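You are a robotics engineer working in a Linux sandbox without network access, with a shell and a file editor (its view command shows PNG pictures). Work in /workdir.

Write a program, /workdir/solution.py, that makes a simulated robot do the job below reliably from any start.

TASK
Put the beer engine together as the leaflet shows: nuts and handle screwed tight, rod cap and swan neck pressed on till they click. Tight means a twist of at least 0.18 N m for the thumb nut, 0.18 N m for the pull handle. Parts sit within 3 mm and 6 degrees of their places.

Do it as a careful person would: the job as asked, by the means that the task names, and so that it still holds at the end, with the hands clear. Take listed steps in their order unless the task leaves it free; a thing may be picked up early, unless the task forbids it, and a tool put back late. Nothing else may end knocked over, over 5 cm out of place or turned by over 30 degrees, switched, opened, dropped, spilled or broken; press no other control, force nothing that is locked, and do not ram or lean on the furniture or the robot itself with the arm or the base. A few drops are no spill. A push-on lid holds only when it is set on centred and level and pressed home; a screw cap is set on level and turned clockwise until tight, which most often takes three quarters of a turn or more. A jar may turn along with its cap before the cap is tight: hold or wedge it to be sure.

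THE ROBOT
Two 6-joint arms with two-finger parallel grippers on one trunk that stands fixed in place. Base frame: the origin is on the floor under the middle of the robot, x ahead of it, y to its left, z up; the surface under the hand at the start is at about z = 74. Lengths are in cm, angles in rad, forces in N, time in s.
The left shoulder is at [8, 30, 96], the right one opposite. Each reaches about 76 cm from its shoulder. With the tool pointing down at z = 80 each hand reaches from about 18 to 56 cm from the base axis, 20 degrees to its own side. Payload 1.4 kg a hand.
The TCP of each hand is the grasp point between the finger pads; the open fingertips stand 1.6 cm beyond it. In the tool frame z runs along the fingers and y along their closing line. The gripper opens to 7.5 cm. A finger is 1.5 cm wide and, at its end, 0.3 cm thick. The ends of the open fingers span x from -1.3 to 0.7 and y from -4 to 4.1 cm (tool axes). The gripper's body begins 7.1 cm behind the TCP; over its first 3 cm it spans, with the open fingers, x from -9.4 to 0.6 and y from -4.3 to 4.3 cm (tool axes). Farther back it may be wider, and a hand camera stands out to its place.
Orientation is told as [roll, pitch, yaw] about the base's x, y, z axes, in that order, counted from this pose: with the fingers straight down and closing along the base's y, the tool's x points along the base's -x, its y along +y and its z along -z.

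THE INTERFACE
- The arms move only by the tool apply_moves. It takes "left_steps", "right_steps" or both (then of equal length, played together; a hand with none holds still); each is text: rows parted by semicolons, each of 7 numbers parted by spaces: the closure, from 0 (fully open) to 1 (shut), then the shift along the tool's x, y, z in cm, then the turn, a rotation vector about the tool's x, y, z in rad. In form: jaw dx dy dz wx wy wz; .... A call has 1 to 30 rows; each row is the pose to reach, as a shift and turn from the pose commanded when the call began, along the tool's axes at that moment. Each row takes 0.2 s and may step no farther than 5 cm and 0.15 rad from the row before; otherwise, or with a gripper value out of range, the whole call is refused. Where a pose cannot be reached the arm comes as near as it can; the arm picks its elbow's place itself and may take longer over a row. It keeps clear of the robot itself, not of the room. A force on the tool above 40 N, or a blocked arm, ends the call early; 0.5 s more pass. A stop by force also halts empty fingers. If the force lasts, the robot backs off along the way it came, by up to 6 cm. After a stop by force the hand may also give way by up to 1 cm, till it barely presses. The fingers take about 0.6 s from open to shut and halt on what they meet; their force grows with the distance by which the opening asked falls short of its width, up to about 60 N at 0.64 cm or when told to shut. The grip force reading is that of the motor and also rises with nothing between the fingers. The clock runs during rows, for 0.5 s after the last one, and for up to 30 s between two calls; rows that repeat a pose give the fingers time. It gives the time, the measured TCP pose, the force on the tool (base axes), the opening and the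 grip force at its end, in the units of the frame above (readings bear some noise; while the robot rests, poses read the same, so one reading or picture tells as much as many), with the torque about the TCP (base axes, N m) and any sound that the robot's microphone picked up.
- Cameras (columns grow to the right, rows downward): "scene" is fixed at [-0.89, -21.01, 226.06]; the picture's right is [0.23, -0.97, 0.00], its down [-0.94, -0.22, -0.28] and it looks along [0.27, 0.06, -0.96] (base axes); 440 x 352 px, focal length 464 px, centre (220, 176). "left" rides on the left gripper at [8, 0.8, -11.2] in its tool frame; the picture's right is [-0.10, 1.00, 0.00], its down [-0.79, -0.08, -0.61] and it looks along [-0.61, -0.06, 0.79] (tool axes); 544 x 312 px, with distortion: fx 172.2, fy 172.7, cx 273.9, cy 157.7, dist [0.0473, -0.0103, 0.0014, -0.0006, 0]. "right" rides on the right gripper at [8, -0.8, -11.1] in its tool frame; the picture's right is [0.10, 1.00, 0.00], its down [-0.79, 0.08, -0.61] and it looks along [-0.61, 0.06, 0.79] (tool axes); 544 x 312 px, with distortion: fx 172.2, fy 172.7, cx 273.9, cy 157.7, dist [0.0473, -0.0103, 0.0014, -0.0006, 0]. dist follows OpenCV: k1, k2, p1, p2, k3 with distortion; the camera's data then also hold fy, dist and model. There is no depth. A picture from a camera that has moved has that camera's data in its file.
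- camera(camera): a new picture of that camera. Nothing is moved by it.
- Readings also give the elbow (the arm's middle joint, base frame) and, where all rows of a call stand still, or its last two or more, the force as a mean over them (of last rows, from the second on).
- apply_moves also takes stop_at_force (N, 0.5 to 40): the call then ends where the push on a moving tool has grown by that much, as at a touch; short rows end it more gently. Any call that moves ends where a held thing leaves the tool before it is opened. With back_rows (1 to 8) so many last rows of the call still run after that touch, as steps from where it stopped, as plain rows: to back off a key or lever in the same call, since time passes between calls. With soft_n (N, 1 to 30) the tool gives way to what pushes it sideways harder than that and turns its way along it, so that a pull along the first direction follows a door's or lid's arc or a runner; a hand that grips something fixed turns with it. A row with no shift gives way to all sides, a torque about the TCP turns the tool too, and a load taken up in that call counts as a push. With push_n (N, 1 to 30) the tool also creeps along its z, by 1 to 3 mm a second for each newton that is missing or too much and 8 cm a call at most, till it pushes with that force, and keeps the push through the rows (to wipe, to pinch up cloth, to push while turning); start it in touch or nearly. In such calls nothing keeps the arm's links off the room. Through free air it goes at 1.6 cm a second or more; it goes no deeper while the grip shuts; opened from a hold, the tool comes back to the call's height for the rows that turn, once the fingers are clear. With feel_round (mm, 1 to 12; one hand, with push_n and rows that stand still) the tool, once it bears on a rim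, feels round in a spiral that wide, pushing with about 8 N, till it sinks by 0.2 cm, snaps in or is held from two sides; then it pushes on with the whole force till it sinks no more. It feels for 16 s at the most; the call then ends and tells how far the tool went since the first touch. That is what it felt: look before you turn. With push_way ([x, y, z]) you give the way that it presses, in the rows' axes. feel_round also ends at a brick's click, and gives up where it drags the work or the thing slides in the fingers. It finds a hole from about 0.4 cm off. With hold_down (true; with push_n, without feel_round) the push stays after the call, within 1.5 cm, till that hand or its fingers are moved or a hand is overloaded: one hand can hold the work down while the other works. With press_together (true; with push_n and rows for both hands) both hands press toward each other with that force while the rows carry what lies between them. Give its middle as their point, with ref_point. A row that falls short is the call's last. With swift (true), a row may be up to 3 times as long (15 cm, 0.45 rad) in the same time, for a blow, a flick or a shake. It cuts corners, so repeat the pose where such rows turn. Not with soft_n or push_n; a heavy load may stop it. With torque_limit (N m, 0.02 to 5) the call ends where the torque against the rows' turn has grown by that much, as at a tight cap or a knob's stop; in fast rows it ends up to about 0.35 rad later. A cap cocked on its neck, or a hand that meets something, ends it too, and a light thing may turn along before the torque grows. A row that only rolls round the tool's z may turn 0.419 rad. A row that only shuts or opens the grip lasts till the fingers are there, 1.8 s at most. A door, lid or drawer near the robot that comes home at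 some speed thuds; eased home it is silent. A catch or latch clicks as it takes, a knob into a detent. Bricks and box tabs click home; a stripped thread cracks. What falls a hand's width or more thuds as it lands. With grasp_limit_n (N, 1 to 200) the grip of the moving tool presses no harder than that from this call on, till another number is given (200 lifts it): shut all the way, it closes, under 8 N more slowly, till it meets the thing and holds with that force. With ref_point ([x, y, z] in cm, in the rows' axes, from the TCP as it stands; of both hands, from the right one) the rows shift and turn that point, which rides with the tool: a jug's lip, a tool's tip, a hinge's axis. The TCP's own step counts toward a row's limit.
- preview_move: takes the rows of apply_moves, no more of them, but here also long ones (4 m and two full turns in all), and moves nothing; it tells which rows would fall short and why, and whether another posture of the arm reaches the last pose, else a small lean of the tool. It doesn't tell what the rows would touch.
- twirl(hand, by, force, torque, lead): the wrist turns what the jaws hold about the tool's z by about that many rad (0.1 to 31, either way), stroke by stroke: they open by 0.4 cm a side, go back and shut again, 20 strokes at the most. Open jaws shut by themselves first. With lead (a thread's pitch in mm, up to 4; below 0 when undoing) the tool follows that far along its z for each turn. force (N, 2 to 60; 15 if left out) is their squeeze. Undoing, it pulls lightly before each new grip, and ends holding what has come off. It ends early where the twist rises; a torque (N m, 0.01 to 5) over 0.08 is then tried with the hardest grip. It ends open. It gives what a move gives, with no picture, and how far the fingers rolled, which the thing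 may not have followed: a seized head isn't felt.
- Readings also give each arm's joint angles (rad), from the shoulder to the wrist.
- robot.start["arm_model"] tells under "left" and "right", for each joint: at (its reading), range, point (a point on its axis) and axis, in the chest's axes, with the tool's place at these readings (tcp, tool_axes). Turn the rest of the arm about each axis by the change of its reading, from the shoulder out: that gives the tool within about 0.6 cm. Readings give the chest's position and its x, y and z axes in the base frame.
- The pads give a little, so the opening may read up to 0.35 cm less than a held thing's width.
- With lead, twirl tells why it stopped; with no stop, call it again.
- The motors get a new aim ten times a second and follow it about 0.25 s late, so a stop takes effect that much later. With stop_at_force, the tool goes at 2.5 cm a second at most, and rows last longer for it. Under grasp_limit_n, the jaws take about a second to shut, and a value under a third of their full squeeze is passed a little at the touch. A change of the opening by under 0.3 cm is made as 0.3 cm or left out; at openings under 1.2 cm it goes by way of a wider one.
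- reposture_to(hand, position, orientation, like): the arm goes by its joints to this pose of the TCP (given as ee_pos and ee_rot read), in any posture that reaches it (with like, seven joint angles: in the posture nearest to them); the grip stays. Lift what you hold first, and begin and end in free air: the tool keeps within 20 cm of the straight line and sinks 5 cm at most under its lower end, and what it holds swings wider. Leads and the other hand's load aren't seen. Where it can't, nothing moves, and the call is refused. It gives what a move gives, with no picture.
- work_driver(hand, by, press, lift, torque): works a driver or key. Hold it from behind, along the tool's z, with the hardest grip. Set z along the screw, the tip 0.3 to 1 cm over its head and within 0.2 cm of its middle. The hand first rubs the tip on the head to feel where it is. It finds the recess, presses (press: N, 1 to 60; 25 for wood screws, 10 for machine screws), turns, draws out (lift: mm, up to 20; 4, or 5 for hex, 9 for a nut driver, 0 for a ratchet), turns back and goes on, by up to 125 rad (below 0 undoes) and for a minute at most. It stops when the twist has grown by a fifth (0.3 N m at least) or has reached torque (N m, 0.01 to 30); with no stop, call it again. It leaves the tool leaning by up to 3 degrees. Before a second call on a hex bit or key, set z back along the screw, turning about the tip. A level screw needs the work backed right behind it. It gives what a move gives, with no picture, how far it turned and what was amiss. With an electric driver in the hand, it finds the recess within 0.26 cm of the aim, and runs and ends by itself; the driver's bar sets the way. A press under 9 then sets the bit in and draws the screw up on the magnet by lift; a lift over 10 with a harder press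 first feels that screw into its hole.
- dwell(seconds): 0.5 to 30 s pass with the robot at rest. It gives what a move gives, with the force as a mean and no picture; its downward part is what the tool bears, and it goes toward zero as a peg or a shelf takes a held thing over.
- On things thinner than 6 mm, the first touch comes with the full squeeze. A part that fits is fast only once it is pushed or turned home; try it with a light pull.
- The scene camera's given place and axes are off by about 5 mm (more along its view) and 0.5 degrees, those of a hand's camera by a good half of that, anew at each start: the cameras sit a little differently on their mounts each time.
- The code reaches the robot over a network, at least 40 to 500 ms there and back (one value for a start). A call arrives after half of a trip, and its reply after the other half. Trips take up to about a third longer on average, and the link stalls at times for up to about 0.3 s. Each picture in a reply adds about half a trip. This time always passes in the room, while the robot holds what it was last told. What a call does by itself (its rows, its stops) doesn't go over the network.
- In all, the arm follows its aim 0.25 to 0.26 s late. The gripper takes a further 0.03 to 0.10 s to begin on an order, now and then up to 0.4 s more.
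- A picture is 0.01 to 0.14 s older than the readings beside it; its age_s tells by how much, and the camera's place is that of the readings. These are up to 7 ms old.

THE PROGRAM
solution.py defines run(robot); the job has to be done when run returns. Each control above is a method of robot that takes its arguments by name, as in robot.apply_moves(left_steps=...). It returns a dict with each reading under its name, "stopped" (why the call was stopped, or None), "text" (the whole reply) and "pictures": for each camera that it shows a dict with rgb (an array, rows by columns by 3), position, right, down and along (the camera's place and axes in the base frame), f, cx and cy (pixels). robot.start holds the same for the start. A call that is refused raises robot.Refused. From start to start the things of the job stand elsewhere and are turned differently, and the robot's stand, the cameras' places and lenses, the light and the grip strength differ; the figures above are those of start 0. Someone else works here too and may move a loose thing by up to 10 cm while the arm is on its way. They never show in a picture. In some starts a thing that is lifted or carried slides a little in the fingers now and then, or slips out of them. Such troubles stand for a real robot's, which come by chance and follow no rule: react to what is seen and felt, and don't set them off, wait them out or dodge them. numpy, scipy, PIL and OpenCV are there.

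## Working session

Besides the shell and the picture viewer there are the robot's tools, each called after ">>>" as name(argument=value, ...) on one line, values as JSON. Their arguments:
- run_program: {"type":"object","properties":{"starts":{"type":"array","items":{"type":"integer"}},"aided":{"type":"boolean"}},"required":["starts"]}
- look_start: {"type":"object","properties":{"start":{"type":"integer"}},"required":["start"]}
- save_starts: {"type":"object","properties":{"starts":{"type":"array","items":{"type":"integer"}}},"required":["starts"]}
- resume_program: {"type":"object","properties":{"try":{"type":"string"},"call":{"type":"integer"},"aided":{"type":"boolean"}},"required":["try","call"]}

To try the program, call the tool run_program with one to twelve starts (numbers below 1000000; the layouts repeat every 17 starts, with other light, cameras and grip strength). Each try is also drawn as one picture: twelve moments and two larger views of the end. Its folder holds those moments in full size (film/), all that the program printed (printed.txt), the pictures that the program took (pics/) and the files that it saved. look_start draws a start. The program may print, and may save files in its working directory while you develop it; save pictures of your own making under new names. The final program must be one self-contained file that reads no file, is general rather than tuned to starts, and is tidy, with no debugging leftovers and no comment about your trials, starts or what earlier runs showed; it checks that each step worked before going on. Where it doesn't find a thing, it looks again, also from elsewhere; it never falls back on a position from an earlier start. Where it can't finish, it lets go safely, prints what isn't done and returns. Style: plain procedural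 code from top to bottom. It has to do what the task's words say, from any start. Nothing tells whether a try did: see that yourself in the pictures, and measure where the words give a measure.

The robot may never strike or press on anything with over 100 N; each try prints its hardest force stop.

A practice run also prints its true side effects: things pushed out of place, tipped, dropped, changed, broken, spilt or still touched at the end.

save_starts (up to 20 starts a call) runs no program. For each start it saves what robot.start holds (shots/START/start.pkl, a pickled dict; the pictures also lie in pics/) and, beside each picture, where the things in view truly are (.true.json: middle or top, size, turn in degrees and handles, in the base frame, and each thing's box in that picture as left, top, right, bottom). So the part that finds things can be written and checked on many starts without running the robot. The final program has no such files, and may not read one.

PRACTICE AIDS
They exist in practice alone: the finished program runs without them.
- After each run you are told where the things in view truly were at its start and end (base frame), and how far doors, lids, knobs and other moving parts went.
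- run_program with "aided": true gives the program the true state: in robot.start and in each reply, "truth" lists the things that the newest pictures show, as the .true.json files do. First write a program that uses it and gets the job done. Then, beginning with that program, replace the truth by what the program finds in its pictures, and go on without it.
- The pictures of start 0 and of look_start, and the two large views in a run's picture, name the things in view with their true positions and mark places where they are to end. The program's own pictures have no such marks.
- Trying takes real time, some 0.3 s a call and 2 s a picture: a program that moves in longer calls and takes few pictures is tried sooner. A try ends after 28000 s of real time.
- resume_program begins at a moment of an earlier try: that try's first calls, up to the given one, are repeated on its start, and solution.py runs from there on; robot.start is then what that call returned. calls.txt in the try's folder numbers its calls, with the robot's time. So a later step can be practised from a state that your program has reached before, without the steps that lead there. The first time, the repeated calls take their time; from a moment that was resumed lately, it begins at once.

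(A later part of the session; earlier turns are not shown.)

```bash
cd /workdir && cat src/30_vision.py src/40_models.py
```

```text
# ---------------------------------------------------------------- pictures

def prepare(picture):
    """A picture with its lens, its told pose and its colour gradients."""
    rgb = cv2.GaussianBlur(picture["rgb"].astype("f4"), (0, 0), 0.7)
    tone = 16 * np.sqrt(rgb + 8)
    gx = cv2.Scharr(tone, -1, 1, 0, scale=1 / 32)
    gy = cv2.Scharr(tone, -1, 0, 1, scale=1 / 32)
    xx, xy, yy = (gx * gx).sum(2), (gx * gy).sum(2), (gy * gy).sum(2)
    grain = float(np.percentile(xx + yy, 35))
    slant = np.dstack([xx - yy, 2 * xy]) / (xx + yy + 8 * grain + 3)[..., None]
    axes = Rotation.from_matrix(np.stack([picture[k] for k in ("right", "down", "along")], 1)).as_matrix()
    return SimpleNamespace(
        rgb=rgb, gx=gx, gy=gy, grain=grain, slant=slant, size=np.array(rgb.shape[1::-1]),
        T=pose(picture["position"], axes), focal=np.array([picture["f"], picture.get("fy", picture["f"])]),
        centre=np.array([picture["cx"], picture["cy"]]) - 0.5, dist=np.array(picture.get("dist", np.zeros(5))))


def lens(view, local):
    """Pixels of points given in the camera's frame; points out of sight land far outside."""
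    z = np.maximum(local[..., 2], 1e-3)
    x, y = local[..., 0] / z, local[..., 1] / z
    r = x * x + y * y
    k1, k2, p1, p2, k3 = view.dist
    gain = 1 + r * (k1 + r * (k2 + r * k3))
    bent = np.stack([x * gain + 2 * p1 * x * y + p2 * (r + 2 * x * x),
                     y * gain + p1 * (r + 2 * y * y) + 2 * p2 * x * y], -1)
    return np.where((r < 3.6)[..., None], bent * view.focal + view.centre, -999)


def project(view, points):
    return lens(view, (points - view.T[:3, 3]) @ view.T[:3, :3])


def inside(view, pixels, border=2):
    return np.all((pixels >= border) & (pixels <= view.size - 1 - border), -1)


def sample(image, pixels):
    """Image values at pixels given as rows x columns x 2."""
    return cv2.remap(image, pixels.astype("f4"), None, cv2.INTER_LINEAR)


def seen_edges(view, body, T, cover=None):
    """The edge points of a shape that this view shows: index, place, pixel and normal in the picture."""
    eye = view.T[:3, 3]
    points, tangents, real = outline(body, carry(inverse(T), [eye])[0])
    points, tangents = carry(T, points), tangents @ T[:3, :3].T
    pixels = project(view, points)
    run = project(view, points + 0.02 * tangents) - pixels
    depth = length(points - eye)
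    keep = np.flatnonzero(real & inside(view, pixels, 3) & (length(run) * depth > 0.006 * view.focal[0]))
    if len(keep):
        hits = first_hits(gather([(body, T)]), eye, points[keep], -0.02).min(0)
        if cover is not None:
            hits = np.minimum(hits, first_hits(cover, eye, points[keep], 0.1).min(0) + 0.25 / depth[keep])
        keep = keep[hits > 1 - 0.03 / depth[keep]]
    return keep, points[keep], pixels[keep], unit(run[keep]) @ np.array([[0, 1], [-1, 0]])


def find_edges(view, pixels, normals, reach):
    """Looks along each normal for the picture's edge; gives its offset in pixels and a weight."""
    offsets = np.arange(-np.ceil(2 * reach) - 1, np.ceil(2 * reach) + 2) / 2
    tangents = normals @ np.array([[0, 1], [-1, 0]])
    spots = pixels[:, None] + offsets[:, None] * normals[:, None]
    gx, gy = (sum(sample(g, spots + s * tangents[:, None]) for s in (-1, 0, 1)) / 3 for g in (view.gx, view.gy))
    across = np.sum((gx * normals[:, :1, None] + gy * normals[:, 1:, None]) ** 2, 2)
    along = np.sum((gx * tangents[:, :1, None] + gy * tangents[:, 1:, None]) ** 2, 2)
    power = np.sqrt(across)
    left, middle, right = power[:, :-2], power[:, 1:-1], power[:, 2:]
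    clear = (np.maximum(across - 3 * along, 0) / (across + 5 * view.grain + 3))[:, 1:-1]
    merit = clear * ((middle >= left) & (middle > right)) * middle ** 0.3 * np.exp(-(offsets[1:-1] / reach) ** 2)
    pick = np.arange(len(pixels)), merit.argmax(1)
    curve = np.minimum(left - 2 * middle + right, -1e-6)[pick]
    found = offsets[1:-1][pick[1]] + np.clip(0.25 * (left - right)[pick] / curve, -0.25, 0.25)
    return found, clear[pick] * (merit[pick] > 0)


def pixel_slopes(view, points, pixels, frame):
    """How the pixels move with a shift and turn of the points in the frame's axes (n x 2 x 6)."""
    axes = frame[:3, :3].T
    moves = np.concatenate([np.broadcast_to(axes[:, None], (3,) + points.shape),
                            np.cross(axes[:, None], points - frame[:3, 3])])
    return np.moveaxis(project(view, points + 1e-4 * moves) - pixels, 0, -1) / 1e-4


def agreement(view, pixels, normals, blur=0.0):
    """How well the picture's edges run across the normals at these pixels, from -1 to 1 each."""
    field = cv2.GaussianBlur(view.slant, (0, 0), blur) if blur else view.slant
    doubled = np.stack([normals[..., 0] ** 2 - normals[..., 1] ** 2, 2 * normals[..., 0] * normals[..., 1]], -1)
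    return np.sum(sample(field, pixels) * doubled, -1)


def moved(T, frame, step):
    """A pose after a shift and turn that are given in the frame."""
    return frame @ twist(step) @ inverse(frame) @ T


def refine(pairs, frame, start, reaches):
    """Moves shapes onto the edges of pictures by robust least squares.

    Each pair is a view, the solids that may hide things in it, a shape, its pose and its play. The
    unknowns x have a standard normal prior, and move the shape against that view by play @ x in the frame.
    """
    x = np.array(start, float)
    for reach in reaches:
        rows = [np.zeros((0, len(x) + 3))]
        for number, (view, cover, body, T, play) in enumerate(pairs):
            _, points, pixels, normals = seen_edges(view, body, moved(T, frame, play @ x), cover)
            if len(points):
                slope = pixel_slopes(view, points, pixels, frame @ pose((play @ x)[:3]))
                rows.append(np.column_stack([np.einsum("ni,nij->nj", normals, slope) @ play,
                                             *find_edges(view, pixels, normals, reach), [number] * len(points)]))
        rows = np.vstack(rows)
        A, (offsets, clear, owner), step = rows[:, :-3], rows[:, -3:].T, 0 * x
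        for scale in (0.7 * reach, 0.45 * reach, 0.3 * reach):
            weights = 0.6 * clear / (1 + ((offsets - A @ step) / scale) ** 2) ** 2 / max(1, reach / 2) ** 2
            known = A.T @ (A * weights[:, None]) + np.eye(len(x))
            step = np.linalg.solve(known, A.T @ (weights * offsets) - x)
        x += step
    support = np.bincount(owner.astype(int), clear * np.exp(-((offsets - A @ step) / 0.9) ** 2), len(pairs))
    counts = np.bincount(owner.astype(int), minlength=len(pairs))
    return SimpleNamespace(x=x, doubt=np.linalg.inv(known), counts=counts, scores=support / (counts + 8),
                           count=counts.sum(), score=support.sum() / (counts.sum() + 8))


def ray_play(view, body, T, frame):
    """A shift along the sight line that stands for the doubt about how large a shape looks."""
    way = carry(T, [body.edges[:, :3].mean(0)])[0] - view.T[:3, 3]
    return np.r_[0.07 * way @ frame[:3, :3] / np.ptp(body.edges[:, :3], axis=0).max(), 0, 0, 0]


def fit(sights, body, T, frame, play, tries=3, loose=False):
    """Searches the prior's range for the pose that suits the (view, cover) pairs best and refines it.

    A loose fit does not trust the shape's apparent size. The result holds the play that is left.
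    """
    play = np.diag(play)[:, np.array(play) > 0] if np.ndim(play) == 1 else play
    n, seen = play.shape[1], []
    for view, cover in sights:
        _, points, pixels, normals = seen_edges(view, body, T, cover)
        thin = slice(None, None, len(points) // 250 + 1)
        if len(points):
            seen.append((view, points[thin], normals[thin],
                         pixel_slopes(view, points[thin], pixels[thin], frame) @ play))
    starts = [np.zeros(n)]
    sway = max([np.median(length(np.einsum("ni,nij->nj", normals, slope))) for _, _, normals, slope in seen] + [0])
    if sway > 0.8 and tries > 1:
        chance = np.random.default_rng(0)
        crowd = chance.normal(0, 1.2, (900, n))
        for blur, scatter in ((min(sway / 4, 3), 0.4), (min(sway / 8, 2), 0.2), (0.7, 0)):
            moves = moved(np.eye(4), frame, crowd @ play.T)
            merit = np.hstack([agreement(view, project(view, carry(moves, points)), normals, blur)
                               for view, points, normals, _ in seen]).mean(1)
            best = crowd[np.argsort(-merit * np.exp(-0.01 * np.sum(crowd ** 2, 1)))[:60]]
            crowd = np.vstack([best, np.repeat(best, 12, 0) + chance.normal(0, scatter, (720, n))])
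        for x in best:
            apart = [np.sqrt(np.mean((seen[0][3] @ (x - other)) ** 2)) for other in starts[1:]]
            if len(starts) < tries and min(apart + [9]) > 1.5:
                starts.append(x)
    pairs = [(view, cover, body, T, np.hstack([play, np.outer(ray_play(view, body, T, frame), loose * own)]))
             for (view, cover), own in zip(sights, np.eye(len(sights)))]
    found = max((refine(pairs, frame, np.r_[x, np.zeros(len(sights))], (4, 2.5, 1.6)) for x in starts),
                key=lambda f: f.score * np.exp(-0.01 * f.x @ f.x))
    found = refine(pairs, frame, found.x, (1.6, 1.4))
    found.T, found.play = moved(T, frame, play @ found.x[:n]), play @ np.linalg.cholesky(found.doubt[:n, :n])
    return found


# ---------------------------------------------------------------- the things of the job

WHITE, RED, BLUE, GREEN, BRASS, BLACK, STEEL, GLASS, WOOD, MAROON = range(10)
SIDEWAYS = spin(EX, 90 * DEG)
ROUND = spin(EZ, np.arange(72) * 5 * DEG)
POST, STUD, OUTLET, TRAY = 8.55, 4.32, -4.58, -11.29


def loop(corners):
    return [line(a, b) for a, b in zip(corners, corners[1:] + corners[:1])]


def base_shape():
    post = shift(POST)
    solids = (box(-17.45, 12.48, -5.91, 5.91, 0, 2.07, MAROON) + disc(2.25, 2.07, 3.52, STEEL, bore=0.6)
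              + box(-2.51, 2.51, -2.27, 2.27, 2.07, 2.93, BRASS, post)
              + box(-2.15, 2.15, -1.87, 1.87, 2.93, 13.4, BLACK, post)
              + box(-19.77, -17.45, -1.09, 1.09, 0, 0.2, BRASS) + box(12.48, 14.8, -1.09, 1.09, 0, 0.2, BRASS))
    marks = loop([(0, -5.96, 0.29), (6.5, -5.96, 0.29), (6.5, -5.96, 1.57), (0, -5.96, 1.57)])
    for side in (-1, 1):
        solids += disc(0.29, 2.07, 12.61, STEEL, shift(y=side * STUD))
        solids += box(-1.98, 1.98, side * 1.28, side * 1.96, 13.4, 15.88, BRASS, post)
        marks += [circle(0.49, shift(POST, side * y, 14.74) @ SIDEWAYS) for y in (1.28, 1.96)]
        for end in (-1, 1):
            corner = shift(TRAY + end * 5.13, side * 2.91)
            solids += box(0, end * 0.3, side * 0.3, -side * 1.37, 2.07, 2.69, BRASS, corner)
            solids += box(0, -end * 1.37, 0, side * 0.3, 2.07, 2.69, BRASS, corner)
    return shape(solids, marks)


def head_shape():
    solids = (box(-2.79, 2.79, -5.49, 5.49, 0, 1.38, BLACK) + box(-3.7, -2.79, -1.1, 1.1, 0, 1.38, BLACK)
              + disc(1.18, 0, 2.5, BRASS, shift(OUTLET), bore=0.62))
    holes = [circle(0.75, shift(z=1.38))] + [circle(0.35, shift(0, side * STUD, 1.38)) for side in (-1, 1)]
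    return shape(solids, holes)


def rocker_shape():
    solids = (box(-2.15, 2.15, -1.2, 1.2, 0, 2.35, STEEL) + box(-9.75, -2.15, -0.97, 0.97, 0, 0.82, STEEL)
              + box(-0.72, 0.72, -0.72, 0.72, 2.35, 3.5, STEEL) + disc(0.3, 3.5, 5.15, STEEL))
    holes = [circle(0.48, shift(0, side * 1.2, 1.35) @ SIDEWAYS) for side in (-1, 1)]
    return shape(solids, holes + [circle(0.43, shift(-POST, 0, 0.82))])


def neck_shape():
    bow = [(3.22 * np.cos(a) - 3.22, 0, 12.8 + 3.22 * np.sin(a)) for a in np.linspace(0, np.pi, 11)]
    return shape(disc(0.88, 1.8, 3.62, STEEL) + pipe([(0, 0, 3.62)] + bow + [(-6.44, 0, 9.6)], 0.49, STEEL)
                 + disc(0.76, 8.2, 9.6, WHITE, shift(-6.44)) + disc(0.55, 0, 1.8, STEEL))


def clip_shape():
    rims = [circle(3.48, shift(0, y, 4.35) @ SIDEWAYS, 1.14) for y in (-3.2, -2.84)]
    square = loop([(-0.79, -0.79, 0.8), (0.79, -0.79, 0.8), (0.79, 0.79, 0.8), (-0.79, 0.79, 0.8)])
    oval = [s for z, r in ((3.65, 3.23), (4.35, 3.45), (5.05, 3.23))
            for y0, y1, colour in ((2.86, 3.1, BRASS), (3.1, 3.18, GREEN))
            for s in disc(r, y0, y1, colour, shift(z=z) @ SIDEWAYS)]
    return shape(disc(1.5, 0, 0.8, BRASS) + box(-1, 1, -2.84, -1.1, 0, 0.9, BRASS), rims + square, oval)


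def handle_shape():
    grip = [(1.16, 3.8), (1.1, 5.2), (1.18, 6.7), (1.48, 9.7), (1.63, 11.2), (1.81, 12.7), (1.73, 14.2), (1.43, 16.3)]
    knob = [(1.46, 16.7), (0.65, 17.5), (0.89, 18.1), (0.74, 18.65), (0.3, 18.95)]
    return shape(disc(1.49, 0, 1.95, BRASS) + disc(1.49, 1.95, 2.5, BRASS, top=1.18, rims=(0, 1))
                 + disc(1.18, 2.5, 3.8, BRASS, top=1.37, rims=(0, 1)) + lathe(grip, BLACK)
                 + disc(1.46, 16.3, 16.7, BRASS) + lathe(knob, BRASS))


def board_shape():
    rails = [s for x in (-8.2, -5) for s in box(x - 0.3, x + 0.3, -3.4, 3.4, 2, 2.78, WOOD)]
    return shape(box(-11, 11, -6, 6, 0, 2, WOOD) + rails + box(0, 3, 0.7, 1.5, 2, 2.37, WOOD))


def tipped(*angles):
    """The directions that point up in a round part that is tipped by these degrees."""
    return [np.array([np.sin(a * DEG), 0, np.cos(a * DEG)]) for a in angles]


def on_axis(*heights):
    return [(0, 0, z) for z in heights]


def model(body, sites, ups, spins=ROUND, squeeze=40):
    """A kind of part.

    Sites are the places to grip it: closing line, width, worth and points. Ups are the directions
    that may point up when it lies on the table. Spins are the turns that leave it looking the same.
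    """
    rests = pose(axes=[upright_to(up).T for up in ups])
    sides = outline(body, np.array([0, 1e3, 0]))[0]
    rests[:, 2, 3] = -carry(rests, sides)[..., 2].min(1)
    return SimpleNamespace(shape=body, sites=sites, rests=rests, spins=spins, squeeze=squeeze, grips={},
                           middle=(sides.min(0) + sides.max(0)) / 2, span=np.ptp(sides, axis=0))


KINDS = {
    "sealing ring": model(
        shape(disc(2.9, 0, 0.5, RED, bore=2.37)),
        [(EY, 0.53, 1, [(0, y, z) for y in (-2.635, 2.635) for z in (0.7, 0.85, 1.0)])], tipped(0), squeeze=15),
    "inlet poppet": model(
        shape(disc(0.57, 0, 1.17, WHITE) + disc(1.4, 1.17, 1.52, WHITE) + disc(0.64, 1.52, 2.65, WHITE)),
        [(EY, 1.28, 1, on_axis(2.3, 2.55, 2.8)), (EY, 2.8, 0.4, on_axis(1.3, 1.6, 2)), (EY, 1.12, 0.8, on_axis(0, 0.4))],
        tipped(0, 54, 124, 180), squeeze=25),
    "pump cylinder": model(
        shape(disc(2.72, 0, 7.5, GLASS, bore=2.33)),
        [(EY, 5.44, 1, on_axis(1, 2.5, 4, 5, 6, 6.8))], tipped(0, 90), squeeze=25),
    "piston": model(
        shape(disc(2.25, 0, 1.5, WHITE) + disc(2.25, 1.5, 1.85, BLACK) + disc(2.25, 1.85, 2.22, WHITE)
              + disc(0.49, 2.22, 9.58, STEEL) + disc(0.35, 9.58, 11.97, STEEL)),
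        [(EY, 0.98, 1, on_axis(4.5, 6, 7.5, 8.5)), (EY, 0.7, 0.7, on_axis(11.2))], tipped(0, 101)),
    "cylinder head": model(
        head_shape(),
        [(EX, 5.58, 1, [(0, y, z) for y in (-4.2, -3.2, -2.4, 2.4, 3.2, 4.2) for z in (0.2, 0.7, 1.2)]),
         (EZ, 1.38, 0.6, [(x, y, 0.69) for x in (-2, 0, 2) for y in (-4.5, -2.5, 2.5, 4.5)])],
        [EZ, unit(np.array([-0.15, 0, -1])), -EX, EY, -EY], ROUND[:1], 55),
    "thumb nut": model(
        shape(disc(0.8, 0, 0.43, BRASS) + disc(1.3, 0.43, 1.58, BRASS, bore=0.28)),
        [(EY, 2.6, 1, on_axis(0.3, 0.7, 1.0, 1.3, 1.6))], tipped(0, 90, 180)),
    "gland bush": model(
        shape(disc(0.7, 0, 0.98, BLUE, bore=0.52) + disc(1.2, 0.98, 2.19, BLUE, bore=0.52)),
        [(EY, 2.4, 1, on_axis(0.8, 1.2, 1.6, 2.0))], tipped(0, 90, 180)),
    "rocker arm": model(
        rocker_shape(),
        [(EX, 1.44, 0.8, on_axis(3.0, 3.5, 3.8)), (EX, 4.3, 1, on_axis(1.6, 2.0, 2.4)),
         (EY, 2.4, 1, on_axis(1.2, 1.8)), (EY, 1.94, 0.7, [(-3.8, 0, z) for z in (0.4, 1.0)]),
         (EZ, 0.82, 0.6, [(-3.8, y, 0.41) for y in (-0.3, 0.3)])],
        [EZ, EY, -EY], ROUND[:1], 55),
    "rod cap": model(
        shape(disc(0.94, 0, 1.42, RED) + disc(0.94, 1.42, 1.8, RED, top=0.36, rims=(0, 0))),
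        [(EY, 1.88, 1, on_axis(0.4, 0.8, 1.1, 1.4))], tipped(0, 90, 160), squeeze=55),
    "pivot pin": model(
        shape(disc(0.39, 0, 4.35, STEEL) + disc(0.86, 4.35, 6.15, BRASS)),
        [(EY, 1.64, 1, on_axis(5.0, 5.4, 5.8)), (EY, 0.78, 0.4, on_axis(2.6))], tipped(90, 84, 180)),
    "drip catcher": model(
        shape(box(-5, 5, -2.8, 2.8, 0, 1.95, STEEL)),
        [(EY, 5.6, 1, [(x, 0, z) for x in (-3.5, -2, 0, 2, 3.5) for z in (1.3, 1.9)]),
         (EZ, 1.95, 0.6, [(x, y, 0.97) for x in (-3, 0, 3) for y in (-2, 2)])],
        [EZ, EY, -EY], ROUND[::36], 30),
    "swan neck": model(
        neck_shape(), [(axis, 0.98, 1, on_axis(6, 8.5, 11)) for axis in ROUND[:36:3, :3, 0]], [EY, -EY], ROUND[:1], 55),
    "pump clip": model(
        clip_shape(),
        [(EY, 0.36, 1, [(x, -3.02, z) for x, z in ((0, 6.8), (-1.6, 6.2), (1.6, 6.2), (-2.2, 4.6), (2.2, 4.6))]),
         (EX, 6.88, 0.4, [(0, -3.02, 4.35)]), (EX, 3.0, 0.5, on_axis(0.4, 1.0))],
        [EZ, EY, unit(np.array([0, -0.85, -0.5]))], ROUND[:1]),
    "pull handle": model(
        handle_shape(), [(EY, 3.6, 1, on_axis(13.0)), (EY, 2.92, 0.6, on_axis(16.5)), (EY, 2.98, 0.6, on_axis(1.2))],
        tipped(0, 88), squeeze=55),
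}
BASE = base_shape()
PEG_BOARD = board_shape()
PARTS_BLOCK = shape(box(-10, 10, -7.5, 7.5, 0, 2, WOOD))
```

```bash
cd /workdir && cat src/50_hand.py src/60_robot.py
```

```text
# ---------------------------------------------------------------- the hands

OPEN = 7.5
LOWEST = np.array([-2.0, -1.53, 0.42, -1.53, -1.53, -2.05])
HIGHEST = np.array([2.0, 2.05, 3.0, 1.53, 1.53, 2.05])
LIMBS = {1: [(0, 0, z, 4.2) for z in (9, 15, 21, 26)],
         2: [(-4, 0, 2, 4)] + [(-6, 0, z, 3.8) for z in (6, 11, 16, 20.5, 24.5)],
         3: [(0, 0, 3, 3.6), (0, 0, 7.4, 3.2), (-3.5, 0, 7.4, 3.3), (-7, 0, 7.4, 3.3)]}


def finger_section(z):
    """Front, back and thickness of a finger at this place along the tool's z."""
    levels = (-7, -5, -4, -2, -0.8, 1.55)
    return (np.interp(z, levels, (0.65, 0.65, 0.65, 0.65, 0.65, 0.47)),
            np.interp(z, levels, (-9.4, -5.5, -4.37, -3.1, -2.32, -0.59)),
            np.interp(z, levels, (2.3, 2.29, 1.86, 1.0, 0.61, 0.36)))


def finger_room(z):
    """Like finger_section, for the room that a finger needs, which is more than shows of it."""
    levels = (-6.3, -5.3, -4.7, -4, -3.25, -2.6, -1.6, 0.3, 1.55)
    return (np.interp(z, levels, (1.0, 1.0, 1.0, 0.9, 0.8, 0.8, 0.68, 0.65, 0.5)),
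            np.interp(z, levels, (-9.4, -9.3, -7.8, -6.4, -5.2, -4.5, -3.5, -1.8, -0.7)),
            np.interp(z, levels, (2.5, 2.5, 2.45, 1.9, 1.7, 1.6, 0.85, 0.5, 0.36)))


def hand_balls(mount):
    """Balls that fill a hand, as x, y, z, radius and the side that they go to when the jaws open."""
    rows, z = [], 1.4
    while z > -6.3:
        front, back, thick = finger_room(z)
        r = thick / 2
        spots = np.linspace(back + 1.15 * r, front - r, int((front - back - thick) / (1.4 * r)) + 2)
        rows += [(x, side * r, z, r, side) for x in spots for side in (-1, 1)]
        z -= 1.25 * r
    rows += [(x, y, -8.05, 1.85, 0) for x in np.linspace(-7.8, -0.7, 5) for y in np.linspace(-2.9, 2.9, 4)]
    rows += [(-4.4, 0, z, 3.3, 0) for z in (-12, -15, -18)]
    camera = mount[:3, 3] - 0.9 * mount[:3, 2]
    rows += [(*camera, 1.5, 0)] + [(*(camera + s * ((-2, 0, -13) - camera)), 0.8, 0) for s in (0.25, 0.45, 0.65)]
    return np.array(rows)


def hand_solids(width, mount):
    solids = box(-9.4, 0.65, -4.4, 4.4, -6, -10, BLACK) + disc(3, -20, -10, BLACK, shift(-4.4))
    levels = (1.6, 0.8, 0, -1, -2, -3, -4, -5, -6)
    for side in (-1, 1):
        for z0, z1 in zip(levels, levels[1:]):
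            front, back, thick = finger_section(z1)
            solids += box(back, front, side * width / 2, side * (width / 2 + thick), z0, z1, BLACK)
    camera = mount @ shift(z=-1.2)
    return solids + box(-1.1, 1.1, -1.1, 1.1, -1, 1, BLACK, camera) + pipe([camera[:3, 3], (-2, 0, -13)], 0.5, BLACK)


def finger_shape(width):
    """The edges of the fingers that the hand's own camera sees."""
    marks = []
    for side in (-1, 1):
        outer = [(x, side * (width / 2 + thick), z) for x, thick, z in
                 ((0.47, 0.36, 1.55), (0.65, 0.61, -0.8), (0.65, 1.0, -2), (0.65, 2.29, -5))]
        inner = [(x, side * (width / 2 + thick), z) for x, thick, z in
                 ((-4.37, 0, -4), (-2.47, 0, -1), (-0.59, 0, 1.55), (0.47, 0, 1.55), (0.74, 0.22, -5))]
        marks += [line(a, b) for chain in (outer, inner) for a, b in zip(chain, chain[1:])]
        marks.append(line((-1.2, side * width / 2, -5.89), (0.4, side * width / 2, -5.89)))
    return shape([], marks, box(-1, 0, -1, 1, -14, -13, BLACK))


def jaw_balls(arm, width):
    """The hand's balls in the tool's frame, for one or many openings."""
    return arm.balls[:, :3] + np.multiply.outer(np.asarray(width) / 2, arm.balls[:, 4:] * EY)


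def limb_balls(arm, q):
    frames = links(arm.side, q)
    centres = [carry(arm.stand @ frames[k], np.array(rows)[:, :3]) for k, rows in LIMBS.items()]
    return np.concatenate(centres, -2), np.array([row[3] for rows in LIMBS.values() for row in rows])


def grips(kind, arm):
    """The ways to hold a kind of part: tool poses in the part's frame, widths and worth."""
    if arm.side in kind.grips:
        return kind.grips[arm.side]
    pad = np.array([(x, 0, z) for z in np.arange(1.45, -2, -0.12)
                    for x in np.arange(finger_section(z)[0] - 0.1, finger_section(z)[1] + 0.1, -0.12)])
    tilts = spin(EY, -np.r_[-180:20:10, 20:70:5, 70:180:10] * DEG) @ pose(axes=DOWN)
    hands = (tilts[:, None] @ pose([(0.2, 0, -0.7), (0.1, 0, -1.15)])).reshape(-1, 4, 4)
    found = []
    for closing, width, worth, points in kind.sites:
        frames = pose(axes=[upright_to(sign * closing) for sign in (1, -1)]) @ SIDEWAYS
        if closing[2] == 0:
            frames = spin(EZ, np.arctan2(-closing[0], closing[1]) + np.array([0, np.pi]))
        frames = frames[:1] if len(kind.spins) > 2 else frames
        G = (pose(points)[:, None, None] @ frames[:, None] @ hands).reshape(-1, 4, 4)
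        G = G[gaps(kind.shape, carry(G, jaw_balls(arm, width + 0.3)), arm.balls[:, 3], 0.2) > 0.03]
        errors = pose([(x, 0, z) for x, z in ((-0.2, 0), (0.2, 0), (0, 0.2), (0.2, 0.2), (-0.2, 0.2))])
        fingers = carry(G[:, None] @ errors, jaw_balls(arm, width + 0.3)).reshape(-1, len(arm.balls), 3)
        safe = (gaps(kind.shape, fingers, arm.balls[:, 3], 0.2) > 0.03).reshape(len(G), len(errors))
        worth, hold = worth * 0.7 ** np.sum(~safe, 1), np.ones(len(G))
        for side in (-1, 1):
            spots = carry(G, pad + side * width / 2 * EY)
            touch = gaps(kind.shape, spots.reshape(-1, 1, 3), 0, 0.1).reshape(len(G), len(pad)) < 0.025
            count = touch.sum(1) + 1e-6
            spread = touch @ np.sum(pad ** 2, 1) / count - np.sum((touch @ pad / count[:, None]) ** 2, 1)
            hold = np.minimum(hold, (count > 5) * np.sqrt(np.sqrt(np.abs(spread)) / 0.45))
        found.append((G[hold > 0], np.full(np.sum(hold > 0), width), (worth * hold)[hold > 0]))
    kind.grips[arm.side] = [np.concatenate(column) for column in zip(*found)]
    return kind.grips[arm.side]


# ---------------------------------------------------------------- the robot

STIFFNESS = np.array([350, 330, 300, 12, 12, 12])
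world = SimpleNamespace()


class Trouble(Exception):
    """A step did not go as planned."""


def new_arm(side, start):
    """An arm's record. Its true joints are the read ones plus offsets, and its true base is the stand."""
    read = read_pose(start, side)
    told = inverse(read) @ prepare(start["pictures"][side]).T
    return SimpleNamespace(side=side, read=read, home=read, aim=read, lag=np.zeros(6), jaw=0.0, width=OPEN, load=None, synced=9,
                           told=told, mount=told, offsets=np.zeros(6), base=np.eye(4), stand=np.eye(4),
                           balls=hand_balls(told))


def read_pose(reply, side):
    return pose(reply[side + "_ee_pos"], Rotation.from_euler("xyz", reply[side + "_ee_rot"]).as_matrix() @ DOWN)


def other(arm):
    return world.arms[arm.side == "left"]


def angles(arm, T):
    """The true joint angles that put the tool at true poses."""
    return joints(arm.side, inverse(arm.stand) @ T)


def tool_at(arm, q):
    return arm.stand @ links(arm.side, q)[-1]


def now(arm):
    """The true pose of the tool."""
    return tool_at(arm, joints(arm.side, arm.read) + arm.offsets)


def slack(arm, q):
    """How far true joint angles are from the ends of their ranges; negative out of reach."""
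    q = q - arm.offsets
    return np.nan_to_num(np.minimum(q - LOWEST, HIGHEST - q).min(-1), nan=-1)


def miss(A, B):
    """The shift and turn, in base axes, that take the pose A to B."""
    return np.r_[B[:3, 3] - A[:3, 3], Rotation.from_matrix(B[:3, :3] @ A[:3, :3].T).as_rotvec()]


def call(name, **arguments):
    try:
        reply = getattr(world.robot, name)(**arguments)
    except world.robot.Refused as refusal:
        raise Trouble(f"the robot refused: {refusal}")
    for arm in world.arms:
        if arm.side + "_ee_pos" in reply:
            arm.read, arm.width = read_pose(reply, arm.side), reply[arm.side + "_width"]
            arm.force, arm.torque = np.array(reply[arm.side + "_force"]), np.array(reply[arm.side + "_torque"])
    return reply


def play_rows(arm, aims, **options):
    """Runs the commanded pose through the aims; gives the last reply."""
    chain = np.concatenate([arm.aim[None], aims])
    steps = untwist(inverse(chain[:-1]) @ chain[1:])
    counts = np.maximum(length(steps[:, :3]) / 4.9, length(steps[:, 3:]) / 0.147).astype(int) + 1
    aims = np.concatenate([between(A, B, np.arange(1, n + 1) / n) for A, B, n in zip(chain, chain[1:], counts)])
    for batch in np.array_split(aims, (len(aims) + 29) // 30):
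        rows = [" ".join(f"{v:.5f}" for v in (arm.jaw, *row)) for row in untwist(inverse(arm.aim) @ batch)]
        reply = call("apply_moves", **{arm.side + "_steps": "; ".join(rows)}, **options)
        arm.aim = batch[-1]
        if reply["stopped"] or "out of reach" in reply["text"]:
            arm.aim, arm.lag, arm.synced = arm.read, np.zeros(6), 0
            break
    return reply


def wind_up(arm, q, force, torque):
    """How far the soft joints must be told beyond their angles to give a force and a torque at the tool."""
    frames = links(arm.side, q)
    axes = np.stack([frame[:, :3, :3] @ axis for frame, axis in zip(frames, JOINT_AXES)], 1)
    levers = (frames[-1][:, None, :3, 3] - np.stack([frame[:, :3, 3] for frame in frames[:-1]], 1)) / 100
    wrench = np.cross(levers, np.reshape(force, (-1, 1, 3))) + np.reshape(torque, (-1, 1, 3))
    return np.sum(axes * wrench, -1) / STIFFNESS


def send(arm, poses, force=(0, 0, 0), torque=(0, 0, 0), **options):
    """Runs the tool through true poses, a row for each, bearing on what it touches with the force and torque."""
    q = angles(arm, np.reshape(poses, (-1, 4, 4))) - arm.offsets
    if np.isnan(q).any():
        raise Trouble(f"the {arm.side} arm cannot reach")
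    q += wind_up(arm, q, force, torque)
    aims = links(arm.side, q)[-1]
    return play_rows(arm, pose(aims[:, :3, 3] + arm.lag[:3], turn(arm.lag[3:]) @ aims[:, :3, :3]), **options)


def resync(arm):
    """With the tool at rest in free air, learns anew where the robot was told to go after a stop."""
    if arm.synced < 4:
        arm.synced += 1
        arm.aim = between(arm.aim, arm.read, 1 / arm.synced)


def straight(A, B, step):
    """Poses on the straight way from A to B, at most the step apart."""
    way = miss(A, B)
    n = int(max(length(way[:3]), 15 * length(way[3:])) / step) + 1
    return between(A, B, np.arange(1, n + 1) / n)


def glide(arm, T, step=1.5, **options):
    return send(arm, straight(now(arm), T, step), **options)


def learn_lag(arm, T, gain):
    """Notes by how much the tool came to rest off the pose, to make up for it in the moves that follow."""
    most = np.repeat([1.2, 0.04], 3)
    arm.lag = np.clip(arm.lag + gain * miss(now(arm), T), -most, most)


def settle(arm, T, within=0.06, rounds=2):
    """Takes up the joints' friction and sag until the readings put the tool at the pose."""
    for _ in range(rounds):
        error = miss(now(arm), T)
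        if length(error[:3]) < within and length(error[3:]) < within / 8:
            break
        learn_lag(arm, T, 0.7)
        send(arm, T)


def set_jaws(arm, width, **options):
    arm.jaw = float(np.clip(1 - width / OPEN, 0, 1))
    return play_rows(arm, arm.aim[None], **options)


def arm_body(arm, T=None):
    """The solids of a hand and of its arm, with the tool at T or where it stands."""
    T = now(arm) if T is None else T
    limbs = [s for c, r in zip(*limb_balls(arm, angles(arm, T))) for s in disc(r, -0.8 * r, 0.8 * r, BLACK, pose(c))]
    return [(shape([], unseen=hand_solids(arm.width, arm.mount)), T), (shape([], unseen=limbs), np.eye(4))]


def look(arm, picture=None):
    """A new picture of the hand's camera, at its calibrated place."""
    view = prepare(picture or call("camera", camera=arm.side)["pictures"][arm.side])
    arm.read = view.read = view.T @ inverse(arm.told)
    view.arm, view.tool = arm, now(arm)
    view.T = view.tool @ arm.mount
    view.hands = arm_body(arm)[:1] + arm_body(other(arm))
    return view
```

```bash
cd /workdir && cat src/70_plan.py src/75_calibrate.py
```

```text
# ---------------------------------------------------------------- planning moves

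ROOM = shape([], unseen=box(-40, 160, -160, 160, TABLE - 40, TABLE, WOOD) + box(-30, 17.2, -46, 46, TABLE, 90.5, BLACK)
             + box(-30, 9.2, -17.2, 17.2, 88, 140, BLACK))


def scenery(*without):
    """The (shape, pose) pairs of everything on the table but the given things and what the hands hold."""
    skipped = [id(thing) for thing in without + tuple(arm.load for arm in world.arms)]
    return [(BASE, world.engine)] + [(thing.shape, thing.T) for thing in world.things if id(thing) not in skipped]


def keep_out(arm, T=None):
    """The room round an arm that the robot does not let the other arm enter."""
    body = gather(arm_body(arm, T))
    body.size += 2.2
    return [(body, np.eye(4))]


def obstacles(*without, arm=None):
    """What a move has to keep clear of; with an arm given, the other arm counts too."""
    return gather([(ROOM, np.eye(4))] + scenery(*without) + (keep_out(other(arm)) if arm else []))


def part_balls(body):
    """Balls, as x, y, z and radius, that cover a part."""
    thin = body.flanks[body.flanks[:, 6] < 1]
    rims = np.vstack([outline(body, eye)[0] for eye in 1e3 * np.eye(3)[:2]])
    rims = rims[np.unique(np.round(rims / 0.9), axis=0, return_index=True)[1]]
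    return np.vstack([np.column_stack([rims, np.full(len(rims), 0.1)]), thin[::3][:, [0, 1, 2, 6]]])


def clearance(arm, q, width, body, load=None, most=2.5):
    """How far the arm stays from the solids at each set of true joint angles."""
    tool = tool_at(arm, q)
    least = gaps(body, carry(tool, jaw_balls(arm, width)), arm.balls[:, 3], most)
    least = np.minimum(least, gaps(body, *limb_balls(arm, q), most))
    if load:
        balls = part_balls(load.shape)
        least = np.minimum(least, gaps(body, carry(tool @ load.in_hand, balls[:, :3]), balls[:, 3], most))
    return least


def ease(arm, T, width, body, wanted=0.6):
    """From 0 to 1, how well the tool can stand at each of the poses."""
    q = angles(arm, T)
    free = slack(arm, q)
    good, out = np.flatnonzero(free > 0.02), np.zeros(len(T))
    if len(good):
        gap = clearance(arm, q[good], np.broadcast_to(width, len(T))[good], body, most=wanted)
        out[good] = np.sqrt(np.minimum(free[good] / 0.25, 1) * np.clip((gap - 0.08) / (wanted - 0.08), 0, 1))
    return out


def pace(A, B):
    """The way between poses, with turns counted as the distance that the hand's body goes."""
    way = untwist(inverse(A) @ B)
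    return np.maximum(length(way[..., :3]), 25 * length(way[..., 3:]))


def way_points(arm, start, goal):
    """Joint angles of the start, the goal, and poses that a way between them might pass."""
    poses = [start, goal]
    for end in (start, goal):
        inward = unit((arm.home[:3, 3] - (20, 0, 0) - end[:3, 3]) * (1, 1, 0))
        poses += [pose(up * EZ + back * inward) @ end for up in (0, 4, 9, 16, 24) for back in (0, 6, 14) if up + back]
        poses += [end @ shift(z=-back) for back in (3, 7, 13)]
    chance = np.random.default_rng(1)
    for middle in between(start, goal, chance.uniform(0, 1, 40)):
        place = middle[:3, 3] + chance.uniform((-18, -12, 2), (2, 12, 28))
        poses.append(pose(place, turn(chance.normal(0, 0.2, 3)) @ middle[:3, :3]))
    return angles(arm, np.array(poses + [arm.home]))


def route(arm, goal, width, caution=0.2):
    """Tool poses, one for each row, along a way to the goal that keeps clear; None if there is none.

    The gap that is kept grows by the caution for each centimetre away from the start and the goal.
    """
    body, q = obstacles(arm=arm), way_points(arm, now(arm), goal)
    if slack(arm, q[1]) < 0 or clearance(arm, q[1:2], width, gather(keep_out(other(arm))))[0] < 1:
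        return None
    q = np.vstack([q[:2], q[2:][slack(arm, q[2:]) > 0.03]])
    gap = clearance(arm, q, width, body, arm.load)
    ends = tool_at(arm, q[:2])

    def needed(T):
        away = [np.maximum(pace(T, end) - 3, 0) for end in ends]
        return np.min([np.minimum(min(gap[k], 1) - 0.15 + caution * away[k], 2) for k in (0, 1)], 0)

    q = q[gap >= needed(tool_at(arm, q))]
    poses = tool_at(arm, q)
    far = pace(np.repeat(poses, len(q), 0), np.tile(poses, (len(q), 1, 1))).reshape(len(q), -1)
    cost, legs = far + 6, {}
    while True:
        total, before = dijkstra(cost, indices=1, return_predecessors=True)
        if np.isinf(total[0]):
            return route(arm, goal, width, 0.06) if caution > 0.1 else None
        chain = [0]
        while chain[-1] != 1:
            chain.append(before[chain[-1]])
        for i, j in zip(chain, chain[1:]):
            if (i, j) not in legs:
                passed = np.linspace(q[i], q[j], int(far[i, j] / 0.9) + 3)
                legs[i, j] = tool_at(arm, passed), clearance(arm, passed, width, body, arm.load)
                if np.any(legs[i, j][1] < needed(legs[i, j][0])):
                    cost[i, j] = cost[j, i] = np.inf
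                    break
        else:
            return np.concatenate([paced(*legs[leg], arm.load) for leg in zip(chain, chain[1:])])


def paced(poses, gap, loaded):
    """Picks rows from closely spaced poses, the shorter the nearer they come to things."""
    step = np.clip(1.2 + 1.3 * gap[1:], 1.2, 3.2 if loaded else 4.4)
    time = np.r_[0, np.cumsum(pace(poses[:-1], poses[1:]) / step + 1e-6)]
    n = int(time[-1]) + 1
    return poses[np.unique(np.searchsorted(time, np.arange(1, n + 1) / n * time[-1] - 1e-9))]


def travel(arm, goal, width=None):
    """Takes the tool to a pose by a way that keeps clear, and sets the opening of an empty hand."""
    rows = route(arm, goal, arm.width if width is None else max(width, arm.width))
    if rows is None and park(other(arm)):
        rows = route(arm, goal, arm.width if width is None else max(width, arm.width))
    if rows is None:
        raise Trouble(f"no clear way for the {arm.side} arm")
    if width is not None:
        arm.jaw = 1 - width / OPEN
    arm.lag = np.zeros(6)
    reply = send(arm, rows)
    if reply["stopped"] or pace(now(arm), goal) > 3:
        raise Trouble(f"the {arm.side} arm was stopped: {reply['stopped']}")
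    resync(arm)


def park(arm):
    """Takes an arm out of the way, high at its own side; tells whether it moved."""
    goal = pose((24, 38 * SIDE[arm.side], 106), turn(0.4 * SIDE[arm.side] * EZ) @ turn(-0.3 * EY) @ DOWN)
    rows = route(arm, goal, arm.width) if pace(now(arm), goal) > 3 else None
    if rows is not None:
        send(arm, rows)
    return rows is not None


# ---------------------------------------------------------------- planning grips

def narrow(score, check):
    """Lowers each positive score to what the check gives for its index."""
    alive = np.flatnonzero(score > 0)
    if len(alive):
        score[alive] = np.minimum(score[alive], check(alive))
    return score


def stands(arm, part, places, G, widths, rise, wider, thin=1, sweep=1):
    """For each place of the part and each grip, how well the hand can hold it there and bring it there.

    Rise is the shift by which the part leaves its place, the jaws open by wider to let go, and the sweep
    counts the spins through which the hand should be free to turn it clockwise. Gives the scores, the tool
    poses, and the shifts by which the open hand backs off, each for the best spin of the part.
    """
    spins = part.kind.spins[::thin] if len(part.kind.spins) > 2 else part.kind.spins
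    grid = (len(places), len(G), len(spins))
    tools = (places[:, None, None] @ spins @ G[:, None]).reshape(-1, 4, 4)
    place, grip, _ = np.unravel_index(np.arange(len(tools)), grid)
    shut, wide, around = widths[grip], np.minimum(widths[grip] + wider, OPEN), obstacles(part)
    corners = [(0, 0, 1.4), (-9, 4, -7), (-9, -4, -7), arm.mount[:3, 3], (0, 0, -16)]
    score = 1.0 * (carry(tools, corners)[..., 2].min(1) > TABLE)
    narrow(score, lambda i: ease(arm, tools[i], wide[i], around))
    score = np.minimum.accumulate([np.roll(score.reshape(grid), k, 2) for k in range(sweep)]).mean(0).ravel()
    for share in np.linspace(1, 0, int(length(rise) / 1.5) + 1, endpoint=False):
        narrow(score, lambda i: ease(arm, pose(share * rise) @ tools[i], shut[i], around))

    def backing(i, way):
        backed = pose(way[i]) @ tools[i]
        local = carry(inverse(places[place[i]]) @ backed, jaw_balls(arm, wide[i]))
        return ease(arm, backed, wide[i], around) * (gaps(part.shape, local, arm.balls[:, 3], 0.2) > 0.12)

    backs = np.stack([-3.5 * tools[:, :3, 2], 3.5 * unit(EZ - 0.4 * tools[:, :3, 2])])
    ways = np.stack([score, 0.95 * score])
    for scores, back in zip(ways, backs):
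        for share in (1, 0.25, 0.6):
            narrow(scores, lambda i: backing(i, share * back))
    roomy = ways.max(0) * (1 + 0.05 * np.clip(slack(arm, angles(arm, tools)), 0, 1))
    best = roomy.reshape(grid).argmax(2) + grid[2] * np.arange(grid[0] * grid[1]).reshape(grid[:2])
    return roomy[best], tools[best], backs[ways.argmax(0)[best], best]


def seat_stands(arm, part, step, G, widths):
    """Like stands, for each way in which the part may lean as it comes to its seat."""
    seats = world.engine @ step.seat @ step.leans
    score, tools, backs = stands(arm, part, seats, G, widths, (step.entries[0] + 1.5) * way_out(step), step.wider,
                                 sweep=step.sweep)
    return score * (1 - np.arccos(step.leans[:, 2:3, 2]) / (25 * DEG)), tools, backs


def way_out(step):
    return (world.engine @ step.seat)[:3, 2]


def free_spots(part):
    """Places on the table, left, middle and right, with the most room for putting a part down."""
    body, spots = gather(scenery(part)), []
    for y in (24, 0, -24):
        grid = np.array([(x, y + dy, TABLE + 1.5) for x in range(31, 50, 2) for dy in range(-12, 13, 2)])
        room = gaps(body, grid[:, None], 0, 12) - length(part.kind.span[:2]) / 2
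        best = np.argmax(np.minimum(room, 5) - 0.08 * length(grid[:, :2] - (39, y)))
        if room[best] > 1:
            spots.append((*grid[best, :2], TABLE))
    return spots


def table_places(part):
    """The poses in which a part may be put down, and how steady each is."""
    kind, places, steady = part.kind, [], []
    for spot in free_spots(part):
        for number, rest in enumerate(kind.rests):
            upright = len(kind.spins) > 2 and abs(rest[2, 2]) > 0.99
            for yaw in ROUND[::72 if upright else 4]:
                places.append(pose(spot) @ yaw @ pose(-(rest @ pose(kind.middle))[:3, 3] * (1, 1, 0)) @ rest)
                steady.append(0.5 if number else 1)
    if not places:
        raise Trouble(f"no room to put the {part.name} down")
    return np.array(places), np.array(steady)[:, None]


def plan_move(part, step):
    """The next move of a part toward its seat: straight there, or to a spot where it can be gripped anew."""
    lift, options, values = (part.sunk + 2.5) * EZ, [], {}
    for arm in world.arms:
        G, widths, worth = grips(part.kind, arm)
        worth = worth * part.luck.get(arm.side, 1)
        take = [column[0] for column in stands(arm, part, part.T[None], G, widths, lift, 1.4)]
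        score, tools, backs = seat_stands(arm, part, step, G, widths)
        values[arm.side] = take, (score * worth).max(0), worth
        score = score * worth * take[0]
        best = np.unravel_index(score.argmax(), score.shape)
        options.append((score[best], arm, best[1], tools[best], backs[best], True))
    ideal = max(seated.max() for _, seated, _ in values.values())
    if max(option[0] for option in options) < 0.35 * ideal:
        options += detours(part, values)
    score, arm, grip, tool, back, final = max(options, key=lambda option: option[0])
    if score <= 0:
        raise Trouble(f"no grip brings the {part.name} to its place")
    take, (G, widths, _) = values[arm.side][0], grips(part.kind, arm)
    return SimpleNamespace(arm=arm, grip=grip, width=widths[grip], take=take[1][grip], approach=take[2][grip], lift=lift,
                           place=tool @ inverse(G[grip]), G=G[grip], back=back, final=final, score=score)


def detours(part, values):
    """For each arm, the best move to a spot on the table from where one or two more moves reach the seat."""
    (places, steady), tables = table_places(part), []
    for arm in world.arms:
        (take, seated, worth), (G, widths, _) = values[arm.side], grips(part.kind, arm)
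        chosen = np.unique([np.argsort(-score)[:90] for score in (take[0] * worth, seated)])
        chosen = np.union1d(chosen, np.random.default_rng(2).permutation(np.flatnonzero(worth > 0.5))[:60])
        score, tools, backs = stands(arm, part, places, G[chosen], widths[chosen], 2.5 * EZ, 1.2, 3)
        tables.append((arm, chosen, score * steady, tools, backs))
    onward = np.max([(score * values[arm.side][1][chosen]).max(1) for arm, chosen, score, _, _ in tables], 0)
    further = [(score * (score * onward[:, None]).max(0) * values[arm.side][2][chosen]).max(1)
               for arm, chosen, score, _, _ in tables]
    onward, options = np.maximum(onward, 0.4 * np.max(further, 0)), []
    for arm, chosen, score, tools, backs in tables:
        take, _, worth = values[arm.side]
        total = 0.5 * score * onward[:, None] * np.sqrt(take[0] * worth)[chosen]
        best = np.unravel_index(total.argmax(), total.shape)
        options.append((total[best], arm, chosen[best[1]], tools[best], backs[best], False))
    return options


# ---------------------------------------------------------------- planning looks

def viewpoints(arm, focus, ranges, heights, body, rolls=(0,)):
    """Tool poses that keep clear and show the focus beside the fingers, and the camera's places in them."""
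    around, up, far, aside, below, roll = (a.ravel() for a in np.meshgrid(
        np.arange(-120, 121, 12) * DEG, np.array(heights) * DEG, ranges, np.array([-40, -20, 0, 20, 40]) * DEG,
        np.array([12, 28]) * DEG, np.array(rolls) * DEG))
    eyes = focus - far[:, None] * np.stack([np.cos(around) * np.cos(up), np.sin(around) * np.cos(up), -np.sin(up)], 1)
    tools = spin(EZ, around + aside) @ spin(EY, up - below - 53 * DEG) @ pose(axes=DOWN) @ spin(EZ, roll)
    tools[:, :3, 3] = eyes - tools[:, :3, :3] @ arm.mount[:3, 3]
    u, v, depth = carry(inverse(tools @ arm.mount), [focus])[:, 0].T
    q = angles(arm, tools)
    good = np.flatnonzero((np.abs(u) < 1.05 * depth) & (v > -0.65 * depth) & (v < -0.1 * depth) & (slack(arm, q) > 0.08))
    good = good[clearance(arm, q[good], OPEN, body, most=2.5) >= 2.4] if len(good) else good
    return tools[good], eyes[good]


def cover(view, *without):
    """The solids that may hide things in a view."""
    loads = [(arm.load.shape, now(arm) @ arm.load.in_hand) for arm in world.arms
             if arm.load and not any(arm.load is thing for thing in without)]
    body = gather(view.hands + loads + scenery(*without)[any(thing is BASE for thing in without):])
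    return subset(body, body.colour != GLASS)


def post_watcher(arm, part, T, worker_poses):
    """Takes an arm to where its camera sees the foot of a part at T from another side than the working hand's."""
    worker = other(arm)
    working = [solid for tool in worker_poses for solid in keep_out(worker, tool)] + [(part.shape, T)]
    points = carry(T, part.shape.edges[:, :3][part.shape.edges[:, 2] < part.shape.edges[:, 2].min() + 2.3])
    points, focus = points[::len(points) // 60 + 1], points.mean(0)
    tools, eyes = viewpoints(arm, focus, (15, 19, 24, 30, 38), (8, 20, 33, 48),
                             gather([(obstacles(part), np.eye(4))] + working))
    hiding = gather(scenery(part) + arm_body(worker, worker_poses[0]))
    hiding = subset(hiding, hiding.colour != GLASS)
    depth = unit(focus - (worker_poses[0] @ worker.mount)[:3, 3])
    eyes, index = np.unique(eyes.round(3), axis=0, return_inverse=True)
    shown = np.array([np.mean(first_hits(hiding, eye, points).min(0) > 0.98) for eye in eyes])
    worth = (shown * (0.1 + length(np.cross(unit(focus - eyes), depth)) ** 2) / length(focus - eyes))[index.ravel()]
    worth *= 1 - 0.002 * np.minimum(pace(tools, now(arm)), 100)
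    for best in np.argsort(-worth)[:30:6]:
        rows = route(arm, tools[best], OPEN)
        if rows is not None:
            arm.jaw = 0.0
            send(arm, rows)
            if pace(now(arm), tools[best]) < 3:
                return
    raise Trouble(f"no view of the {part.name} from the side")


# ---------------------------------------------------------------- calibration

ARM_DOUBT = np.r_[np.array([0.8, 0.8, 0.8, 3, 3, 3]) * DEG, 0.3, 0.3, 0.3, 0.05, 0.05, 0.05, 0.004, 0.004, 0.004]
ENGINE_DOUBT = np.array([1.5, 1.5, 0, 0, 0, 2.5 * DEG])
SIGHT_DOUBT = np.array([0.13, 0.13, 0.1, 0.005, 0.005, 0.005])
PROBES = np.vstack([np.zeros(36), 1e-3 * np.eye(36)])


def find_mount(arm, views):
    """Finds how a camera truly sits on its hand from the edges of the fingers."""
    sights = [(SimpleNamespace(**{**vars(view), "T": arm.told}), None) for view in views]
    found = fit(sights, finger_shape(OPEN), np.eye(4), arm.told, np.repeat([0.3, 0.005], 3), 4)
    arm.mount = arm.seen_mount = inverse(found.T) @ arm.told
    arm.balls = hand_balls(arm.mount)


def arm_errors(arm, x):
    """An arm's joint offsets, base and camera mount for one or many sets of standard normal numbers.

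    The readings are close to the truth in the arm's home pose, which ties the base to the offsets.
    """
    own = x[..., 6:21] if arm.side == "left" else x[..., 21:]
    offsets, base, mount = np.split(own * ARM_DOUBT, [6, 9], -1)
    home = links(arm.side, joints(arm.side, arm.home) + offsets)[-1]
    return offsets, pose(base + arm.home[:3, 3] - home[..., :3, 3]), arm.seen_mount @ twist(mount)


def engine_from(arm, read, x):
    """The engine's pose in the frame of a hand's camera, by the calibration numbers x."""
    offsets, base, mount = arm_errors(arm, x)
    tool = base @ links(arm.side, joints(arm.side, read) + offsets)[-1]
    return inverse(tool @ mount) @ world.guess @ twist(x[..., :6] * ENGINE_DOUBT)


def sight_engine(view):
    """Finds the engine in a view and notes where the camera was; gives the camera's true pose or None."""
    guesses = engine_from(view.arm, view.read, world.errors + PROBES)
    slope = untwist(inverse(guesses[0]) @ guesses[1:]).T / 1e-3
    play = np.linalg.cholesky(slope @ world.doubt @ slope.T + np.diag((1.3 * SIGHT_DOUBT) ** 2))
    T = view.T @ guesses[0]
    found = fit([(view, cover(view, BASE))], BASE, T, T, play, 5)
    world.sightings.pop(view.read.tobytes(), None)
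    if found.score < 0.3 or found.count < 120:
        return None
    world.sightings[view.read.tobytes()] = view.arm, view.read, inverse(found.T) @ view.T
    return world.engine @ inverse(found.T) @ view.T


def calibrate():
    """Fits the engine's pose and the errors of both arms to all sightings of the engine."""
    for _ in range(3 if world.sightings else 0):
        errors = np.stack([untwist(camera @ engine_from(arm, read, world.errors + PROBES)) / SIGHT_DOUBT
                           for arm, read, camera in world.sightings.values()], 1)
        errors /= np.sqrt(1 + np.mean(errors[0] ** 2, 1, keepdims=True) / 4 * (len(world.sightings) > 4))
        errors = errors.reshape(len(PROBES), -1)
        A = (errors[1:] - errors[0]).T / 1e-3
        world.doubt = np.linalg.inv(A.T @ A + np.eye(36))
        world.errors = world.errors - world.doubt @ (A.T @ errors[0] + world.errors)
    engine = world.guess @ twist(world.errors[:6] * ENGINE_DOUBT)
    for part in world.things:
        if part.placed:
            part.T = engine @ inverse(world.engine) @ part.T
    world.engine = engine
    for arm in world.arms:
        arm.offsets, arm.base, arm.mount = arm_errors(arm, world.errors)
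        arm.stand = arm.base


def engine_views(arm, count, ranges, heights):
    """Pictures of the engine with the wrist turned in many ways."""
    tools, eyes = viewpoints(arm, world.engine[:3, 3] + 6 * EZ, ranges, heights, obstacles(arm=arm), (-40, 0, 40))
    q = angles(arm, tools) * (2, 1, 1, 1, 1, 0.7)
    near = 1 / length(eyes - world.engine[:3, 3]) ** 2
    chosen = [np.argmax(near / (1 + length(q - np.median(q, 0))))]
    while len(chosen) < count:
        chosen.append(np.argmax(near * length(q[:, None] - q[chosen]).min(1)))
    views = []
    while chosen:
        travel(arm, tools[chosen.pop(np.argmin(pace(tools[chosen], now(arm))))])
        views.append(look(arm))
    return views
```

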